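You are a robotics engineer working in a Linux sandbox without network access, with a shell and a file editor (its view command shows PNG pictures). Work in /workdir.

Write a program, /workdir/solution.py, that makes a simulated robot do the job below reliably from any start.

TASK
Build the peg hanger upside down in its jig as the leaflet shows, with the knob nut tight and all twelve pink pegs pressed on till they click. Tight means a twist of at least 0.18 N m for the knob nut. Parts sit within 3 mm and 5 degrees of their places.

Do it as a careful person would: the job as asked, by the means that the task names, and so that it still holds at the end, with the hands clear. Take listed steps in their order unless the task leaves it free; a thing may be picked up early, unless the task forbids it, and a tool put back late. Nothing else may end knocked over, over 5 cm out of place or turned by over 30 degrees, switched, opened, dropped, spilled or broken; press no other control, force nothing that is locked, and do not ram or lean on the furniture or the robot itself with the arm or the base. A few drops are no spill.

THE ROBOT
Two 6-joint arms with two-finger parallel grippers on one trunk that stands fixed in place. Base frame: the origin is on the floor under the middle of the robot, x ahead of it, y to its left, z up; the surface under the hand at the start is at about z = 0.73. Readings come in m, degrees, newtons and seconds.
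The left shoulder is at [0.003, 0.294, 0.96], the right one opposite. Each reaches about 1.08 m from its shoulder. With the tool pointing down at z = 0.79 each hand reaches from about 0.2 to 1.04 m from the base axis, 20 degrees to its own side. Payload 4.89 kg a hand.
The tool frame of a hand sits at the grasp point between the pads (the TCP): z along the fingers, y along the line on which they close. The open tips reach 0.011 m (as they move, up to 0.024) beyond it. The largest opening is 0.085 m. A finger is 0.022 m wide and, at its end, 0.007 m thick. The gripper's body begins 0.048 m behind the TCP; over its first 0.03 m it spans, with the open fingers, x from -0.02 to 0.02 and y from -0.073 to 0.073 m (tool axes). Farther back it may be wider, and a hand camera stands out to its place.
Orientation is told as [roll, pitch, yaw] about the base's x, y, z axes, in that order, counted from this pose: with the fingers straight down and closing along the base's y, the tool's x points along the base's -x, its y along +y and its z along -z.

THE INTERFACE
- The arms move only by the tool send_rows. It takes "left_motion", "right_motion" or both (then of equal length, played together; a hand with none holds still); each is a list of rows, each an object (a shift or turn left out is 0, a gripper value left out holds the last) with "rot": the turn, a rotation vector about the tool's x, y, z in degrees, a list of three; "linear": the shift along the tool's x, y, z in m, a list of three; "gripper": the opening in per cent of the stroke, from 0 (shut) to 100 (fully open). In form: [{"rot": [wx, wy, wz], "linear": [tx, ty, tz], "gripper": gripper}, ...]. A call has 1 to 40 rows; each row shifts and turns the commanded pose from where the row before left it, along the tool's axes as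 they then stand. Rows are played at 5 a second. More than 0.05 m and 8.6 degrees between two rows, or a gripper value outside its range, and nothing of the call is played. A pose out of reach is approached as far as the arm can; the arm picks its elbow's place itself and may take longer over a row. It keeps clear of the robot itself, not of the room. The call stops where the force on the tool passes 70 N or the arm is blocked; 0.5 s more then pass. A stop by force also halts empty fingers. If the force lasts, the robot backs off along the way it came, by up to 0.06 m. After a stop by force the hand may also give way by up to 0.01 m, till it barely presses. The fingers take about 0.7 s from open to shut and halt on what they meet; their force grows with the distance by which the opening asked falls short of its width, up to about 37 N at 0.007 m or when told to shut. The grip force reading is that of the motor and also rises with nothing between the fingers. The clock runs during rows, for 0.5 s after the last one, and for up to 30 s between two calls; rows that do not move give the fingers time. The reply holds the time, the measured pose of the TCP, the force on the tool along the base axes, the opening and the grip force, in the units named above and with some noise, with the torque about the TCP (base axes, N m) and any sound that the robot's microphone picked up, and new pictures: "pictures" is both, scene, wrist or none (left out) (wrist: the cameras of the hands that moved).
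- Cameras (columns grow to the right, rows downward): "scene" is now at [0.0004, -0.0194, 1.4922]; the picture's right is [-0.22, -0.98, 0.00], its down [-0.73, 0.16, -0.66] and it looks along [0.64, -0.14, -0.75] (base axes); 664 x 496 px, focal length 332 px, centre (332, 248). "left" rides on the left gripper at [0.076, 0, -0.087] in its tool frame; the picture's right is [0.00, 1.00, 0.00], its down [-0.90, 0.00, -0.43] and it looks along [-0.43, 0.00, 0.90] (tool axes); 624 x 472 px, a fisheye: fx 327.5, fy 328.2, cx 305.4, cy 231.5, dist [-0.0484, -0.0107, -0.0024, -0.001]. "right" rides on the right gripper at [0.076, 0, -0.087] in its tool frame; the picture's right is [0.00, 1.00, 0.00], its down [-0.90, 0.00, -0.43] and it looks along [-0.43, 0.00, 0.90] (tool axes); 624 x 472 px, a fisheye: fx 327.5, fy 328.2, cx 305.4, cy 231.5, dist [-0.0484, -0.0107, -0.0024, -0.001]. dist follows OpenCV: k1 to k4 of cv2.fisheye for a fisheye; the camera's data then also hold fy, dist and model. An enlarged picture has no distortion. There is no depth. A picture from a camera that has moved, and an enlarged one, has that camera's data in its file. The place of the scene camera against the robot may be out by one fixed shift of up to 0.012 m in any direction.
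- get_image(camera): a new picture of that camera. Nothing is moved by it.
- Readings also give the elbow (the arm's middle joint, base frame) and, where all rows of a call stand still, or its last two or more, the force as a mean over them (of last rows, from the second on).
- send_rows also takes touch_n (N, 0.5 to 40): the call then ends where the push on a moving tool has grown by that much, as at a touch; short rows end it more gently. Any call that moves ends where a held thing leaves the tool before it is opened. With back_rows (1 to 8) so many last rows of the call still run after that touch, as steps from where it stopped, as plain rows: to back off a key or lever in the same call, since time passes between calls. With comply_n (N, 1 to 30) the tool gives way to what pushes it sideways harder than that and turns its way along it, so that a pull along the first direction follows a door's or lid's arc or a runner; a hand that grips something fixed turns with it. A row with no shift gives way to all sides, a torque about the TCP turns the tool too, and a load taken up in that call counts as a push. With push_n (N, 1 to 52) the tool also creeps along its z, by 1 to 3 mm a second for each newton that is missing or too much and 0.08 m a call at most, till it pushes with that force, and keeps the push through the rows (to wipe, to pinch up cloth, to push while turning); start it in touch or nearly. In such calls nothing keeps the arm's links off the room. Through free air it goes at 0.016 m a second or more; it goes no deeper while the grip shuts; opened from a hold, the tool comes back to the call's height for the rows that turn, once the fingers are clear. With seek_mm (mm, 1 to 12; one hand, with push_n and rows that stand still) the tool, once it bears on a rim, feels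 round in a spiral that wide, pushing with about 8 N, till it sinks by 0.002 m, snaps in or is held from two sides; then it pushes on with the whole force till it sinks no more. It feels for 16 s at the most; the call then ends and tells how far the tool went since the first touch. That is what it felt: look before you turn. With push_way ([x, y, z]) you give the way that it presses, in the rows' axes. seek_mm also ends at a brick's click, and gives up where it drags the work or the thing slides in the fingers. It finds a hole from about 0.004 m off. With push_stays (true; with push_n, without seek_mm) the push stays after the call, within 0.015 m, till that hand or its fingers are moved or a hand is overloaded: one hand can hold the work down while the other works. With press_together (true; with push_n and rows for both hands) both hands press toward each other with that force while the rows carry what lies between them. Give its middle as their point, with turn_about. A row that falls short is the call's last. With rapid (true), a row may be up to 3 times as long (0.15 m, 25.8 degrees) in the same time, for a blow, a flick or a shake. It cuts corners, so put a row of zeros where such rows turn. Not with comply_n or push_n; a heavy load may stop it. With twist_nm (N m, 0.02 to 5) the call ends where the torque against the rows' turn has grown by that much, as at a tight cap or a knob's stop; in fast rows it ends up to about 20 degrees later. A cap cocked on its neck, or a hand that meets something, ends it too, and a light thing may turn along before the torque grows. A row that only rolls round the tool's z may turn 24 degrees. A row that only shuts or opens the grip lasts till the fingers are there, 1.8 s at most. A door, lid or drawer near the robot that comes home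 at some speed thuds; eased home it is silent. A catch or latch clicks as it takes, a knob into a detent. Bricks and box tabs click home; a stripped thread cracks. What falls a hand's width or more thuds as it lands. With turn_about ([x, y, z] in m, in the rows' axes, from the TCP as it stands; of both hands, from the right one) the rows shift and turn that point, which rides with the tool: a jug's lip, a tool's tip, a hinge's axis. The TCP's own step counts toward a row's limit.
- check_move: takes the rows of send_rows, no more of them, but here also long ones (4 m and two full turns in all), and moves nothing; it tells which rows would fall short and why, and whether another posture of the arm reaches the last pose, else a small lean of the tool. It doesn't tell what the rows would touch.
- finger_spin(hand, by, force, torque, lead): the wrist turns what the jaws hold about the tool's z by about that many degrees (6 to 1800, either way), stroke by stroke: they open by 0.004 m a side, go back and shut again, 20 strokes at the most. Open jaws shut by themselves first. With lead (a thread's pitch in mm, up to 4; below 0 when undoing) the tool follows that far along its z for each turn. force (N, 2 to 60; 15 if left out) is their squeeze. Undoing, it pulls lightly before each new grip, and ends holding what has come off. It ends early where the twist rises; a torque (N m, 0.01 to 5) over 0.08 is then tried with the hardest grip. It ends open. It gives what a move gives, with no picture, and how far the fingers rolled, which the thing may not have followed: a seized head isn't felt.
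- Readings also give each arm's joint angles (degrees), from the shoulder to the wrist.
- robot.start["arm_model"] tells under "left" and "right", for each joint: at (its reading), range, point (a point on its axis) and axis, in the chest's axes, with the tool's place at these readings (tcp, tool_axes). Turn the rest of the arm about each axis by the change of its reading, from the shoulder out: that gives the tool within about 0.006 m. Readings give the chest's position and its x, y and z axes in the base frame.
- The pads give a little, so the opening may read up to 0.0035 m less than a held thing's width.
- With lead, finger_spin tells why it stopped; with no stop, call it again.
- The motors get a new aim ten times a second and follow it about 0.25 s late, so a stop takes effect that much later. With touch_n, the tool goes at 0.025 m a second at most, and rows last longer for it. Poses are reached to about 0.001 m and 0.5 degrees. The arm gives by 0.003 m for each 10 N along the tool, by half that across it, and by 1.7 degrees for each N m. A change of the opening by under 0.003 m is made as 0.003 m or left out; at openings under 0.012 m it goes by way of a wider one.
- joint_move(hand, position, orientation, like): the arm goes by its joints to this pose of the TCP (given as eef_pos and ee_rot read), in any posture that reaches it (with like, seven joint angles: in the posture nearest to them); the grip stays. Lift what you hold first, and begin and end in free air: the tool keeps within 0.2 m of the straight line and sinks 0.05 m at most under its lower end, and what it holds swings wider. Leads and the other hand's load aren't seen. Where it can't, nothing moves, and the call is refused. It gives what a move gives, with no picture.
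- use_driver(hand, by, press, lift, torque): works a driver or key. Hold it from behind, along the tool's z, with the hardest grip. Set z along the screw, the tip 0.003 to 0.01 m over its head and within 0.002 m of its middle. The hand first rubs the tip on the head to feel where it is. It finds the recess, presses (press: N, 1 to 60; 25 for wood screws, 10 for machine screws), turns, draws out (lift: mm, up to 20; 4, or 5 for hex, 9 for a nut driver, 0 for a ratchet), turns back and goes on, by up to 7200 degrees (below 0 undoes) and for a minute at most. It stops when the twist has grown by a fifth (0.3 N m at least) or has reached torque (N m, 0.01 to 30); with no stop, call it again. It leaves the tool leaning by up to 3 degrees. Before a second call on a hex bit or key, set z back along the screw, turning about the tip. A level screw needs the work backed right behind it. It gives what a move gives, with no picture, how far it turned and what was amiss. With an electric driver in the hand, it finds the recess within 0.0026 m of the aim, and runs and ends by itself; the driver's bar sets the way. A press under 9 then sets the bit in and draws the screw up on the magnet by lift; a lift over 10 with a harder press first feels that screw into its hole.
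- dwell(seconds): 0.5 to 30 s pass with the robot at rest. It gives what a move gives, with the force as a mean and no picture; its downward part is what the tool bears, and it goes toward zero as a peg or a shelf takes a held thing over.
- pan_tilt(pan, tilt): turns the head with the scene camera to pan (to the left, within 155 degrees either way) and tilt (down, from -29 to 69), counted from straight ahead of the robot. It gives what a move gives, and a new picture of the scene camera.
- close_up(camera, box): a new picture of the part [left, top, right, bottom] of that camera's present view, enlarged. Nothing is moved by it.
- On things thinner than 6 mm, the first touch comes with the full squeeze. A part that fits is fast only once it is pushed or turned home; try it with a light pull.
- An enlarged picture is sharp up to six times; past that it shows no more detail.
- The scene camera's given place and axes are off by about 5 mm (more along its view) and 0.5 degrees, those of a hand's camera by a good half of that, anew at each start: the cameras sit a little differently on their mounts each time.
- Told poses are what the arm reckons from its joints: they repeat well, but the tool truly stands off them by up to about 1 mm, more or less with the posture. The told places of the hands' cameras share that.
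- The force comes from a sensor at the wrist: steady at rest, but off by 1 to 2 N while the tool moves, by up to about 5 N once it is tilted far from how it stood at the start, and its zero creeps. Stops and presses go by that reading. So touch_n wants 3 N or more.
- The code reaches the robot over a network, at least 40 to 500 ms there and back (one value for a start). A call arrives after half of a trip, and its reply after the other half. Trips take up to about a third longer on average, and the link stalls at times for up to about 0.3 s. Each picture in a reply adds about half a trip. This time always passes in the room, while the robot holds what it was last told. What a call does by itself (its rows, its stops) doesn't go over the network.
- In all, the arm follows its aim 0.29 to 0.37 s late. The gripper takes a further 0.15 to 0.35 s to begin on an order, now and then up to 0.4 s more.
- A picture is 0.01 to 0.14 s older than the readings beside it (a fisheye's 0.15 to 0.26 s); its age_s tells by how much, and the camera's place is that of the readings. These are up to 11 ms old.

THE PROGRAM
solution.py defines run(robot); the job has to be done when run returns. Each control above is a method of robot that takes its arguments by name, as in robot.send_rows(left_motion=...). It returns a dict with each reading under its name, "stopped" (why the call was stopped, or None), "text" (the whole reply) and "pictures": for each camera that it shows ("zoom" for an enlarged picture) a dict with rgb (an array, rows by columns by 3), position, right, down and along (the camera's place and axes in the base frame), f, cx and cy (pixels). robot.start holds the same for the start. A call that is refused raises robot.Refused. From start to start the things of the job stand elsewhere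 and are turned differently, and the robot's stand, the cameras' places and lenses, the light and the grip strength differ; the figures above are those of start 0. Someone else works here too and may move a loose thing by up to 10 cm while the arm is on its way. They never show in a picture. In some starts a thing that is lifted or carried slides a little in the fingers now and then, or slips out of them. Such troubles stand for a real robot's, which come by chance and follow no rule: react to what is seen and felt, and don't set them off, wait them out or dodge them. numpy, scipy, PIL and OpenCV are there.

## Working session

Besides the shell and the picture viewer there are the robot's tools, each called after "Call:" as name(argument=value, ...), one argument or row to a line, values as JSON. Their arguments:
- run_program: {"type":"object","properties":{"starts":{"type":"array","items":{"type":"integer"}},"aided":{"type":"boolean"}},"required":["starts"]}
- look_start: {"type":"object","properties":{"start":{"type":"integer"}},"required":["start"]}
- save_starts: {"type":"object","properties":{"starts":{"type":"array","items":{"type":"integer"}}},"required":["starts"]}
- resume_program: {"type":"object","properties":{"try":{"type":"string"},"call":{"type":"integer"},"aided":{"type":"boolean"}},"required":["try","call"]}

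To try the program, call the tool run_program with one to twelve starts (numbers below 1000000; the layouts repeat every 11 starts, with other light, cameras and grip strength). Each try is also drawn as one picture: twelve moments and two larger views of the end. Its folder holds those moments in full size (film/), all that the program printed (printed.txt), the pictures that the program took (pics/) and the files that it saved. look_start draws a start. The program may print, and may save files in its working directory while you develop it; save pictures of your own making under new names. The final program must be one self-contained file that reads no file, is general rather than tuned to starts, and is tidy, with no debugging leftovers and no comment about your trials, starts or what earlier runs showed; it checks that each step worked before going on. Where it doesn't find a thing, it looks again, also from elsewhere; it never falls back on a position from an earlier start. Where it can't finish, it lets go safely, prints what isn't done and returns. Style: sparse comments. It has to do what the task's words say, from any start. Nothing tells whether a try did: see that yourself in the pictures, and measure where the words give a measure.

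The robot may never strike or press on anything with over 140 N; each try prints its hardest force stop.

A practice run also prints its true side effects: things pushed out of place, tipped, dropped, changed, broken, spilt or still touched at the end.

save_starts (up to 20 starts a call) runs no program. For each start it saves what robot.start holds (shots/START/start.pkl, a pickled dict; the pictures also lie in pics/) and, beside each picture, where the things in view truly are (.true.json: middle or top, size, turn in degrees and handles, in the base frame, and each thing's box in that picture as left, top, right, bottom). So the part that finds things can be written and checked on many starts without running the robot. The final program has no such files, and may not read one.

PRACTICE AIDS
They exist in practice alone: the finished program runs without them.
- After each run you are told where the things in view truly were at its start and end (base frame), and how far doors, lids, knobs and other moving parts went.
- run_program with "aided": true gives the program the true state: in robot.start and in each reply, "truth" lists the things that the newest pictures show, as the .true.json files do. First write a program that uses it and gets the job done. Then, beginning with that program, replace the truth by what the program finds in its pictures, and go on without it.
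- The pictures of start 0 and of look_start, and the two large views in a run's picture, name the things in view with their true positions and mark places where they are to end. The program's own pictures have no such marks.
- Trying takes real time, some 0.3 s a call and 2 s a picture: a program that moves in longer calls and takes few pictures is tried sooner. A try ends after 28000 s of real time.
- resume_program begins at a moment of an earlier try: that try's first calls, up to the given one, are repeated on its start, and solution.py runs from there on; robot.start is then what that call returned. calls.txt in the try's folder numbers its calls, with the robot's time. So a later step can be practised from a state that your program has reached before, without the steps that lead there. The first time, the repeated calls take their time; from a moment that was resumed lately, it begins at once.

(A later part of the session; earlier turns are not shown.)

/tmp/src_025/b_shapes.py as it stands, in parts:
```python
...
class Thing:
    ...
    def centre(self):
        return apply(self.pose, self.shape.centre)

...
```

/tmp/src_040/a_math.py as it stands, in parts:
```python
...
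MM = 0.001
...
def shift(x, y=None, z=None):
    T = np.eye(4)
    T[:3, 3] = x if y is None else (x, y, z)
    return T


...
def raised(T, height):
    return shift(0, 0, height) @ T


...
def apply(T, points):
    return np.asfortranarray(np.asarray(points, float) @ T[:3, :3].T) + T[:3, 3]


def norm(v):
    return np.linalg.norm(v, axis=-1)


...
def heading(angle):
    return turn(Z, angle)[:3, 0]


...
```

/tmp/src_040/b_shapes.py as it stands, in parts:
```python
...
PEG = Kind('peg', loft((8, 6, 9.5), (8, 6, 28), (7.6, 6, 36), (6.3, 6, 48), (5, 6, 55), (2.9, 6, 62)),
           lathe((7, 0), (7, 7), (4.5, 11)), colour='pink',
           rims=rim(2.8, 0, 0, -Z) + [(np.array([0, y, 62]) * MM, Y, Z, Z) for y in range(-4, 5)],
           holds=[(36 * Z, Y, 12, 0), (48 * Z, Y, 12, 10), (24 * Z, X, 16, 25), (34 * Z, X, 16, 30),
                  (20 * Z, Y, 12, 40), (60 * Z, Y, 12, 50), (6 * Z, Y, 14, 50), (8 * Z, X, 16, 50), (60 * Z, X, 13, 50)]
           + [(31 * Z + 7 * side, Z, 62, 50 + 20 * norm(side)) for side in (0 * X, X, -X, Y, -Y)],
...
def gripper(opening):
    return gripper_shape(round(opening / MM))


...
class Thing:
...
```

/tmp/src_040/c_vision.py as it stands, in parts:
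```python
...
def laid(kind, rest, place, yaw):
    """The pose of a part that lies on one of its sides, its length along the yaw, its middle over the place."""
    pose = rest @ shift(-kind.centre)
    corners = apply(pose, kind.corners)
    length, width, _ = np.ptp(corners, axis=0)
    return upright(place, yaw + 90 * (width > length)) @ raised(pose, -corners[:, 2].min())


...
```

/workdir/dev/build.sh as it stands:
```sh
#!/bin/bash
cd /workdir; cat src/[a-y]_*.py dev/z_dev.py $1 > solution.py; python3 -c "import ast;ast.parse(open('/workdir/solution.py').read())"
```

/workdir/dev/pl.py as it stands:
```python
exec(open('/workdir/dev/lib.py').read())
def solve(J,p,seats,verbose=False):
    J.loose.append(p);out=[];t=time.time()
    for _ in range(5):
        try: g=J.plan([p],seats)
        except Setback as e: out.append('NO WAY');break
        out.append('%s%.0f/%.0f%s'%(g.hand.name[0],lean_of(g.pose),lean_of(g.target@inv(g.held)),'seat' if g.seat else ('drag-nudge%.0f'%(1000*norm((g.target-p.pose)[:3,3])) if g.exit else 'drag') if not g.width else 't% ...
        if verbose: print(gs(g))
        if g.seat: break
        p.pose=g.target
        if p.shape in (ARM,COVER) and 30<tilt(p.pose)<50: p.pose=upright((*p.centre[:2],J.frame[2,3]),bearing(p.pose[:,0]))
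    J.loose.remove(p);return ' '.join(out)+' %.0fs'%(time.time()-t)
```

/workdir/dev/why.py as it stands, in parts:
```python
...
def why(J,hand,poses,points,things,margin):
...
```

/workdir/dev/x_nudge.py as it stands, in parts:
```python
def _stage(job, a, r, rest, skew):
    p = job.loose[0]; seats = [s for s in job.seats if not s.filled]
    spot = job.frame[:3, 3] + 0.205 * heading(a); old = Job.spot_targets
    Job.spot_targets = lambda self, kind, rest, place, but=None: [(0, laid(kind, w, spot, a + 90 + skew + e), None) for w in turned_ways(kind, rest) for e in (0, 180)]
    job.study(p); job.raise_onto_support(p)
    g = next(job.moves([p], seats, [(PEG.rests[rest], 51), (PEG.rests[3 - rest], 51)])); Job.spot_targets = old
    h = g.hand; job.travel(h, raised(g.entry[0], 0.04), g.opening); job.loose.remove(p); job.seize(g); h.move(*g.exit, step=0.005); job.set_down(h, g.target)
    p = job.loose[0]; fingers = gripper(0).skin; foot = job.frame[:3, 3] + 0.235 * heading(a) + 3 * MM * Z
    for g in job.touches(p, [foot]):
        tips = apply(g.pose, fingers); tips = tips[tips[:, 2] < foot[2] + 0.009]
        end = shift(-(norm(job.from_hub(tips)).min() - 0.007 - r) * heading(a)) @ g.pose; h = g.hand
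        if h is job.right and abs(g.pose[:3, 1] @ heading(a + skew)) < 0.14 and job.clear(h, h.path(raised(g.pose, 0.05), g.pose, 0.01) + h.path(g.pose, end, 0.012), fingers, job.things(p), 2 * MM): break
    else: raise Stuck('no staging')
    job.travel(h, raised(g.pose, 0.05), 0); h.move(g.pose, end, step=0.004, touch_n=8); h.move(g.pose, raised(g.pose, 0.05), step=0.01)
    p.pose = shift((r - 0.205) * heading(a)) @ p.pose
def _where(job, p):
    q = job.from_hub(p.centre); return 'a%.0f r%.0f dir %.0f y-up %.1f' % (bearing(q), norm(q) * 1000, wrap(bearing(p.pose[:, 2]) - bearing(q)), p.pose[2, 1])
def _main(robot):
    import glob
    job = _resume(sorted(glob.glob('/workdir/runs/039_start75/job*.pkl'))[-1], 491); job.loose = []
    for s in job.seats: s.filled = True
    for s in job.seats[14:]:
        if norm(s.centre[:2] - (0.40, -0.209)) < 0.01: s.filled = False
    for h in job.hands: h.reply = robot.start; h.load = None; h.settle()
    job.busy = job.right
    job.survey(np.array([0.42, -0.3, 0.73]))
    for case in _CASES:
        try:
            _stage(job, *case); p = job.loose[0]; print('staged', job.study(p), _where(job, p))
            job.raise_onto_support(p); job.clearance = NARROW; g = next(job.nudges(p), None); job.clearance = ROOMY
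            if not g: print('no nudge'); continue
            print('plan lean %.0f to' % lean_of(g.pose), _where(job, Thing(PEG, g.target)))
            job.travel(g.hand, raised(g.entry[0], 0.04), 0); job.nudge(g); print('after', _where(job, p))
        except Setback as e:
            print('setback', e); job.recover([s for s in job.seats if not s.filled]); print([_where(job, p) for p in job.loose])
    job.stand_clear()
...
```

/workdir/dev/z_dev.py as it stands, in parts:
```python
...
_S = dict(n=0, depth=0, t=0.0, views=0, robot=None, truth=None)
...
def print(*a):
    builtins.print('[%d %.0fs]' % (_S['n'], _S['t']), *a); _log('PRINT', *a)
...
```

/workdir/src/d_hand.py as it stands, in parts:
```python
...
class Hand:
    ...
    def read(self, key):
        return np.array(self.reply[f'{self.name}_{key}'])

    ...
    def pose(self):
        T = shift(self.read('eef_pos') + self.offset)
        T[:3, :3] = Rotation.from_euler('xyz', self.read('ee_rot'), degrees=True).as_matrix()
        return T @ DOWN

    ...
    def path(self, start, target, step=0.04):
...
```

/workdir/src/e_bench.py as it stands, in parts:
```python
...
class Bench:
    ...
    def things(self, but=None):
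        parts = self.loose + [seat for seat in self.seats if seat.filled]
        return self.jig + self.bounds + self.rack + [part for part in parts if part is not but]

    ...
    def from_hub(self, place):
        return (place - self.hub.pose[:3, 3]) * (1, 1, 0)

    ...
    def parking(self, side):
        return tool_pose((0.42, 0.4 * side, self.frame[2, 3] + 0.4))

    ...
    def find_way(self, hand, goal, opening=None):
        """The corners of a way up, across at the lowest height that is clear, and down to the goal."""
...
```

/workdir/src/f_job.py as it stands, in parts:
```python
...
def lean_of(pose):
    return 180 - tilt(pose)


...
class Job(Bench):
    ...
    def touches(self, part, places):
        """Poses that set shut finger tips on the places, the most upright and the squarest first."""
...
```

```bash
cd /workdir && cat > /tmp/st.py <<'EOF'
exec(open('/workdir/dev/why.py').read())
J=job('39.75',9999)
for s in J.seats: s.filled=True
for s in J.seats[14:]:
    if norm(s.centre[:2]-(0.40,-0.209))<0.01: s.filled=False
fingers=gripper(0).skin
for a,r,rest,skew in [(-135,0.142,1,0),(-128,0.142,1,0),(-145,0.142,1,0),(-150,0.14,1,0)]:
    p=Thing(PEG,laid(PEG,PEG.rests[rest],J.frame[:3,3]+0.205*heading(a),a+90+skew));J.loose=[p];c=Counter()
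    foot=J.frame[:3,3]+0.235*heading(a)+3*MM*Z
    for g in J.touches(p,[foot]):
        if abs(g.pose[:3,1]@heading(a+skew))<0.14:
            tips=apply(g.pose,fingers);tips=tips[tips[:,2]<foot[2]+0.009];h=g.hand
            end=shift(-(norm(J.from_hub(tips)).min()-0.007-r)*heading(a))@g.pose
            w=why(J,h,h.path(raised(g.pose,0.05),g.pose,0.01)+h.path(g.pose,end,0.012),fingers,J.things(p),2*MM)
            if w=='ok':
                h.aim=J.parking(h.side);w+='way' if J.find_way(h,raised(g.pose,.05),0) else 'NOWAY'+str([why(J,h,[raised(g.pose,z)],fingers,J.things(),.002) for z in(.05,.1,.14,.2)])
            if w!='DISC': c[h.name,round(lean_of(g.pose)),w]+=1
    print(a,dict(c))
EOF
python3 /tmp/st.py | cut -c1-900
```

```text
-135 {('right', 0, 'PEGS'): 3, ('left', 0, 'PEGS'): 3, ('right', 15, 'GUIDES'): 2, ('left', 15, 'GUIDES'): 2, ('right', 15, 'ARMS'): 3, ('left', 15, 'ARMS'): 3, ('right', 27, 'PEGS'): 4, ('right', 27, 'unable'): 14, ('left', 27, 'PEGS'): 4, ('left', 27, 'parked'): 8, ('left', 27, 'okway'): 2, ('right', 27, 'ARMS'): 1, ('left', 27, 'ARMS'): 1, ('left', 27, "okNOWAY['ok', 'parked', 'parked', 'unable']"): 2, ('left', 27, "okNOWAY['ok', 'unable', 'unable', 'unable']"): 2, ('right', 33, 'GUIDES'): 2, ('right', 33, 'unable'): 10, ('left', 33, 'GUIDES'): 2, ('left', 33, 'parked'): 8, ('right', 33, 'PEGS'): 1, ('left', 33, 'PEGS'): 1, ('right', 33, 'ARMS'): 2, ('left', 33, 'ARMS'): 2, ('left', 33, 'unable'): 2, ('right', 39, 'unable'): 10, ('left', 39, 'parked'): 8, ('right', 39, 'ARMS'): 1, ('left', 39, 'ARMS'): 1, ('left', 39, 'unable'): 2, ('right', 46, 'unable'): 10, ('left', 46, 'parked'): 
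-128 {('right', 0, 'PEGS'): 3, ('left', 0, 'PEGS'): 3, ('right', 15, 'GUIDES'): 3, ('left', 15, 'GUIDES'): 3, ('right', 27, 'ARMS'): 1, ('right', 27, 'unable'): 10, ('left', 27, 'ARMS'): 1, ('left', 27, 'parked'): 6, ('left', 27, "okNOWAY['ok', 'parked', 'parked', 'unable']"): 2, ('right', 27, 'GUIDES'): 1, ('left', 27, 'GUIDES'): 1, ('left', 27, "okNOWAY['unable', 'unable', 'unable', 'unable']"): 2, ('right', 27, 'okway'): 2, ('left', 27, 'unable'): 2, ('right', 33, 'ARMS'): 2, ('right', 33, 'unable'): 10, ('left', 33, 'ARMS'): 2, ('left', 33, 'parked'): 6, ('left', 33, "okNOWAY['ok', 'unable', 'unable', 'unable']"): 2, ('right', 33, 'GUIDES'): 1, ('left', 33, 'GUIDES'): 1, ('left', 33, 'unable'): 4, ('right', 33, 'okway'): 2, ('right', 39, 'unable'): 12, ('left', 39, 'parked'): 6, ('left', 39, 'unable'): 8, ('right', 39, 'limb-WALL'): 2, ('right', 46, 'unable'): 16, ('left', 46, 'parke
-145 {('right', 0, 'PEGS'): 5, ('left', 0, 'PEGS'): 5, ('right', 15, 'ARMS'): 10, ('left', 15, 'ARMS'): 10, ('right', 27, 'ARMS'): 4, ('right', 27, 'PEGS'): 4, ('right', 27, 'unable'): 12, ('left', 27, 'ARMS'): 4, ('left', 27, 'PEGS'): 4, ('left', 27, 'parked'): 10, ('left', 27, 'okway'): 2, ('right', 33, 'ARMS'): 4, ('right', 33, 'GUIDES'): 2, ('right', 33, 'unable'): 12, ('left', 33, 'ARMS'): 4, ('left', 33, 'GUIDES'): 2, ('left', 33, 'parked'): 10, ('right', 33, 'PEGS'): 3, ('left', 33, 'PEGS'): 3, ('left', 33, 'okway'): 2, ('right', 39, 'ARMS'): 4, ('right', 39, 'unable'): 12, ('left', 39, 'ARMS'): 4, ('left', 39, 'parked'): 10, ('left', 39, 'okway'): 2, ('right', 46, 'unable'): 10, ('left', 46, 'parked'): 10, ('right', 54, 'unable'): 10, ('right', 54, 'TOP'): 4, ('left', 54, 'parked'): 8, ('left', 54, 'TOP'): 4, ('left', 54, 'unable'): 2, ('right', 62, 'unable'): 5, ('right', 62, 'T
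-150 {('right', 0, 'PEGS'): 5, ('left', 0, 'PEGS'): 5, ('right', 15, 'ARMS'): 10, ('left', 15, 'ARMS'): 10, ('right', 27, 'ARMS'): 4, ('right', 27, 'PEGS'): 3, ('right', 27, 'unable'): 14, ('left', 27, 'ARMS'): 4, ('left', 27, 'PEGS'): 3, ('left', 27, 'parked'): 14, ('right', 27, 'GUIDES'): 1, ('left', 27, 'GUIDES'): 1, ('right', 33, 'ARMS'): 6, ('right', 33, 'GUIDES'): 2, ('right', 33, 'unable'): 10, ('left', 33, 'ARMS'): 6, ('left', 33, 'GUIDES'): 2, ('left', 33, 'parked'): 10, ('right', 33, 'PEGS'): 2, ('left', 33, 'PEGS'): 2, ('right', 39, 'ARMS'): 4, ('right', 39, 'unable'): 10, ('left', 39, 'ARMS'): 4, ('left', 39, 'parked'): 10, ('right', 46, 'unable'): 10, ('left', 46, 'parked'): 10, ('right', 54, 'unable'): 7, ('right', 54, 'TOP'): 3, ('left', 54, 'parked'): 7, ('left', 54, 'TOP'): 3, ('right', 62, 'unable'): 7, ('right', 62, 'TOP'): 7, ('left', 62, 'parked'): 4, ('left', 62, 'T
```

```bash
cd /workdir; sed -i 's/^_CASES = .*/_CASES = [(-126, 0.142, 1, 0), (-124, 0.14, 2, 4), (-126, 0.142, 2, 8)]/' dev/x_nudge.py; dev/build.sh dev/x_nudge.py
```

```text
(no output)
```

Call:
resume_program(
  try="038_start75",
  call=491,
)

```text
start 75: the program ran to its end; ended at 1335 s after 37 calls; force stops 0; side effects: none; picture: runs/045_start75/film.png
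truly, at the start (base frame, m): hanger arm middle [0.411, 0.06, 0.739], turned -9.0 degrees; hanger arm middle [0.404, 0.135, 0.739], turned 21.0 degrees; hanger arm middle [0.537, 0.234, 0.739], turned 6.0 degrees; hanger arm middle [0.581, 0.065, 0.739], turned 5.0 degrees; hanger arm middle [0.611, 0.117, 0.739], turned 7.0 degrees; hanger arm middle [0.641, 0.169, 0.739], turned -5.0 degrees; hub cover middle [0.412, -0.319, 0.738], turned -92.0 degrees; knob nut middle [0.43, -0.425, 0.738], turned -67.0 degrees; hanger peg middle [0.5, -0.343, 0.771], turned -90.0 degrees; hanger peg middle [0.5, -0.389, 0.771], turned -90.0 degrees; hanger peg middle [0.5, -0.435, 0.771], turned -90.0 degrees; hanger peg middle [0.5, -0.481, 0.771], turned -90.0 degrees; hanger peg middle [0.57, -0.343, 0.771], turned -90.0 degrees; hanger peg middle [0.57, -0.389, 0.771], turned -90.0 degrees; hanger peg middle [0.57, -0.435, 0.771], turned -90.0 degrees; hanger peg middle [0.57, -0.481, 0.771], turned -90.0 degrees
truly, at the end (base frame, m): hanger arm middle [0.594, -0.183, 0.819], turned -29.0 degrees; hanger arm middle [0.594, -0.098, 0.819], turned 31.0 degrees; hanger arm middle [0.447, -0.097, 0.819], turned 150.0 degrees; hanger arm middle [0.52, -0.055, 0.819], turned 91.0 degrees; hanger arm middle [0.52, -0.225, 0.819], turned -90.0 degrees; hanger arm middle [0.447, -0.182, 0.819], turned -149.0 degrees; hub cover middle [0.521, -0.141, 0.83], turned -69.0 degrees; knob nut middle [0.52, -0.14, 0.847], turned -56.0 degrees; hanger peg middle [0.52, -0.052, 0.853], turned -90.0 degrees; hanger peg middle [0.597, -0.096, 0.853], turned 30.0 degrees; hanger peg middle [0.52, -0.002, 0.853], turned -90.0 degrees; hanger peg middle [0.64, -0.071, 0.853], turned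 30.0 degrees; hanger peg middle [0.444, -0.096, 0.853], turned -27.0 degrees; hanger peg middle [0.597, -0.184, 0.853], turned -30.0 degrees; hanger peg middle [0.401, -0.071, 0.853], turned -29.0 degrees; hanger peg middle [0.641, -0.209, 0.853], turned 150.0 degrees
[522 1298s] staged 0.8932527240187131 a-122 r148 dir -133 y-up -0.0
[522 1298s] no nudge
Traceback (most recent call last):
  File "solution.py", line 1840, in run
    try: _main(_S['robot'])
         ~~~~~^^^^^^^^^^^^^
  File "solution.py", line 1904, in _main
    _stage(job, *case); p = job.loose[0]; print('staged', job.study(p), _where(job, p))
    ~~~~~~^^^^^^^^^^^^
  File "solution.py", line 1881, in _stage
    g = next(job.moves([p], seats, [(PEG.rests[rest], 51), (PEG.rests[3 - rest], 51)])); Job.spot_targets = old
StopIteration

[528 1335s] end, cpu 38
```

```bash
cd /workdir; python3 - <<'EOF'
s=open('/workdir/dev/x_nudge.py').read()
i=s.index("    p = job.loose[0]; fingers");j=s.index("def _where")
s=s[:i]+"    _S['lean'] = r\n_t = Job.touches\nJob.touches = lambda self, *a: (g for g in _t(self, *a) if g.cost >= _S['lean'])\n"+s[j:]
s=s.replace("0.205 * heading(a)","0.2 * heading(a)").replace("except Setback as e:","except (Setback, StopIteration) as e:")
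s=s[:s.index("_CASES =")]+"_CASES = [(-132, 39, 1, 0), (-132, 46, 2, 0), (-132, 27, 2, 0), (-132, 33, 1, 0)]\n"
open('/workdir/dev/x_nudge.py','w').write(s)
EOF
dev/build.sh dev/x_nudge.py
```

```text
(no output)
```

Call:
resume_program(
  try="038_start75",
  call=491,
)

```text
start 75: the program ran to its end; ended at 1560 s after 137 calls; force stops 0; side effects: none; picture: runs/046_start75/film.png
truly, at the start (base frame, m): hanger arm middle [0.411, 0.06, 0.739], turned -9.0 degrees; hanger arm middle [0.404, 0.135, 0.739], turned 21.0 degrees; hanger arm middle [0.537, 0.234, 0.739], turned 6.0 degrees; hanger arm middle [0.581, 0.065, 0.739], turned 5.0 degrees; hanger arm middle [0.611, 0.117, 0.739], turned 7.0 degrees; hanger arm middle [0.641, 0.169, 0.739], turned -5.0 degrees; hub cover middle [0.412, -0.319, 0.738], turned -92.0 degrees; knob nut middle [0.43, -0.425, 0.738], turned -67.0 degrees; hanger peg middle [0.5, -0.343, 0.771], turned -90.0 degrees; hanger peg middle [0.5, -0.389, 0.771], turned -90.0 degrees; hanger peg middle [0.5, -0.435, 0.771], turned -90.0 degrees; hanger peg middle [0.5, -0.481, 0.771], turned -90.0 degrees; hanger peg middle [0.57, -0.343, 0.771], turned -90.0 degrees; hanger peg middle [0.57, -0.389, 0.771], turned -90.0 degrees; hanger peg middle [0.57, -0.435, 0.771], turned -90.0 degrees; hanger peg middle [0.57, -0.481, 0.771], turned -90.0 degrees
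truly, at the end (base frame, m): hanger arm middle [0.594, -0.183, 0.819], turned -29.0 degrees; hanger arm middle [0.594, -0.098, 0.819], turned 31.0 degrees; hanger arm middle [0.447, -0.097, 0.819], turned 150.0 degrees; hanger arm middle [0.52, -0.055, 0.819], turned 91.0 degrees; hanger arm middle [0.52, -0.225, 0.819], turned -90.0 degrees; hanger arm middle [0.447, -0.182, 0.819], turned -149.0 degrees; hub cover middle [0.521, -0.141, 0.83], turned -69.0 degrees; knob nut middle [0.52, -0.14, 0.847], turned -56.0 degrees; hanger peg middle [0.52, -0.052, 0.853], turned -90.0 degrees; hanger peg middle [0.597, -0.096, 0.853], turned 30.0 degrees; hanger peg middle [0.52, -0.002, 0.853], turned -90.0 degrees; hanger peg middle [0.64, -0.071, 0.853], turned 30.0 degrees; hanger peg middle [0.444, -0.096, 0.853], turned -27.0 degrees; hanger peg middle [0.597, -0.184, 0.853], turned -30.0 degrees; hanger peg middle [0.401, -0.071, 0.853], turned -29.0 degrees; hanger peg middle [0.641, -0.209, 0.853], turned 150.0 degrees
[519 1277s] staged 0.9012631715360875 a-132 r200 dir -90 y-up -0.0
[519 1277s] plan lean 39 to a-113 r213 dir -109 y-up -0.0
[529 1317s] after a-112 r215 dir -111 y-up -0.0
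[551 1362s] staged 0.9239746263977802 a-132 r201 dir -90 y-up -0.0
[551 1362s] plan lean 46 to a-113 r213 dir -110 y-up -0.0
[555 1381s] setback the right hand did not get through
[562 1393s] ['a-132 r201 dir -90 y-up -0.0']
[584 1437s] staged 0.9052360258294243 a-132 r201 dir -90 y-up -0.0
[584 1437s] plan lean 27 to a-113 r213 dir -109 y-up -0.0
[594 1464s] after a-113 r217 dir -118 y-up -0.0
[616 1525s] staged 0.9142573021963118 a-132 r200 dir -90 y-up -0.0
[616 1525s] plan lean 33 to a-113 r212 dir -109 y-up -0.0
[626 1553s] after a-114 r215 dir -118 y-up -0.0
[628 1560s] end, cpu 55
```

```bash
cd /workdir; grep -E "#55[1-6] |nudge\(" runs/046_start75/log.txt | cut -c1-520; grep -h "out of reach" runs/0[3-9]*/log.txt | cut -c1-260 | head
```

```text
nudge(Grasp(right <peg [ 408.6 -310.5  738.1][-131.3   88.5    6.6]> tool [ 344.5 -258.1  757.6][  27.5   28.8 -177.8] lean 39 open 0 aside [ 43.5 -69.1   1. ] -> spot [ 460.5 -357.5  738.1][-131.3   88.5    6.6]))
  #551 close_up {'camera': 'right', 'box': [264, 38, 335, 164]}
  #552 r 39  t 1373.5 [0.3401, -0.2355, 0.8051] [19.5, 42.3, 177.7] F [0.67, -0.05, 1.13] T [0.04, 0.14, -0.01] w 0.0 27.6   
nudge(Grasp(right <peg [ 408.5 -311.2  738. ][-152.    88.8  -14.3]> tool [ 342.  -257.8  756.4][ 19.5  42.5 177.7] lean 46 open 0 aside [ 38.1 -11.2  22. ] -> spot [ 460.1 -358.5  738. ][-152.    88.8  -14.3]))
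  #553 r 1  t 1374.5 [0.3407, -0.2355, 0.7957] [19.5, 42.3, 177.7] F [0.4, 0.2, 0.9] T [0.01, 0.13, -0.02] w 0.0 27.5   
  #554 r 36 {'touch_n': 6} t 1379.7 [0.3524, -0.2678, 0.7571] [19.5, 42.3, 177.7] F [0.1, 0.6, 0.3] T [-0.06, 0.05, -0.03] w 0.0 27.4  ["right hand out of reach, approached as far as the arm can: row 22 (row 22: the arm would meet the robot's body; short by 0.004 m and 0.0 degrees)"] 
  #555 r 11  t 1380.7 [0.3524, -0.2677, 0.7571] [19.5, 42.3, 177.7] F [0.0, 0.4, 0.2] T [-0.05, 0.03, -0.01] w 0.0 27.5  ["right hand out of reach, approached as far as the arm can: row 1 (row 1: the arm would meet the robot's body; short by 0.005 m and 0.0 degrees)"] 
    #556 r 1  t 1382.0 [0.3523, -0.2677, 0.7573] [19.5, 42.3, 177.7] F [0.05, 0.44, 0.93] T [-0.05, 0.06, -0.03] w 0.01 0.0   
nudge(Grasp(right <peg [ 408.7 -311.1  738.3][-134.3   88.5    3.8]> tool [ 351.9 -262.2  757.6][  0.  27. -75.] lean 27 open 0 aside [ 56.3 -51.1  22. ] -> spot [ 460.5 -358.1  738.3][-134.3   88.5    3.8]))
nudge(Grasp(right <peg [ 409.7 -310.4  738.3][-136.    88.6    2. ]> tool [ 353.1 -262.4  756.8][  0.  33. -75.] lean 33 open 0 aside [ 56.3 -51.1  22. ] -> spot [ 461.5 -357.4  738.3][-136.    88.6    2. ]))
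  #554 r 36 {'touch_n': 6} t 1379.7 [0.3524, -0.2678, 0.7571] [19.5, 42.3, 177.7] F [0.1, 0.6, 0.3] T [-0.06, 0.05, -0.03] w 0.0 27.4  ["right hand out of reach, approached as far as the arm can: row 22 (row 22: the arm would meet the robot's body; short by 0.
  #555 r 11  t 1380.7 [0.3524, -0.2677, 0.7571] [19.5, 42.3, 177.7] F [0.0, 0.4, 0.2] T [-0.05, 0.03, -0.01] w 0.0 27.5  ["right hand out of reach, approached as far as the arm can: row 1 (row 1: the arm would meet the robot's body; short by 0.005 m and 0.0 de
```

```bash
cd /workdir; dev/build.sh; rm -rf /tmp/src_047; cp -r src /tmp/src_047
```

```text
(no output)
```

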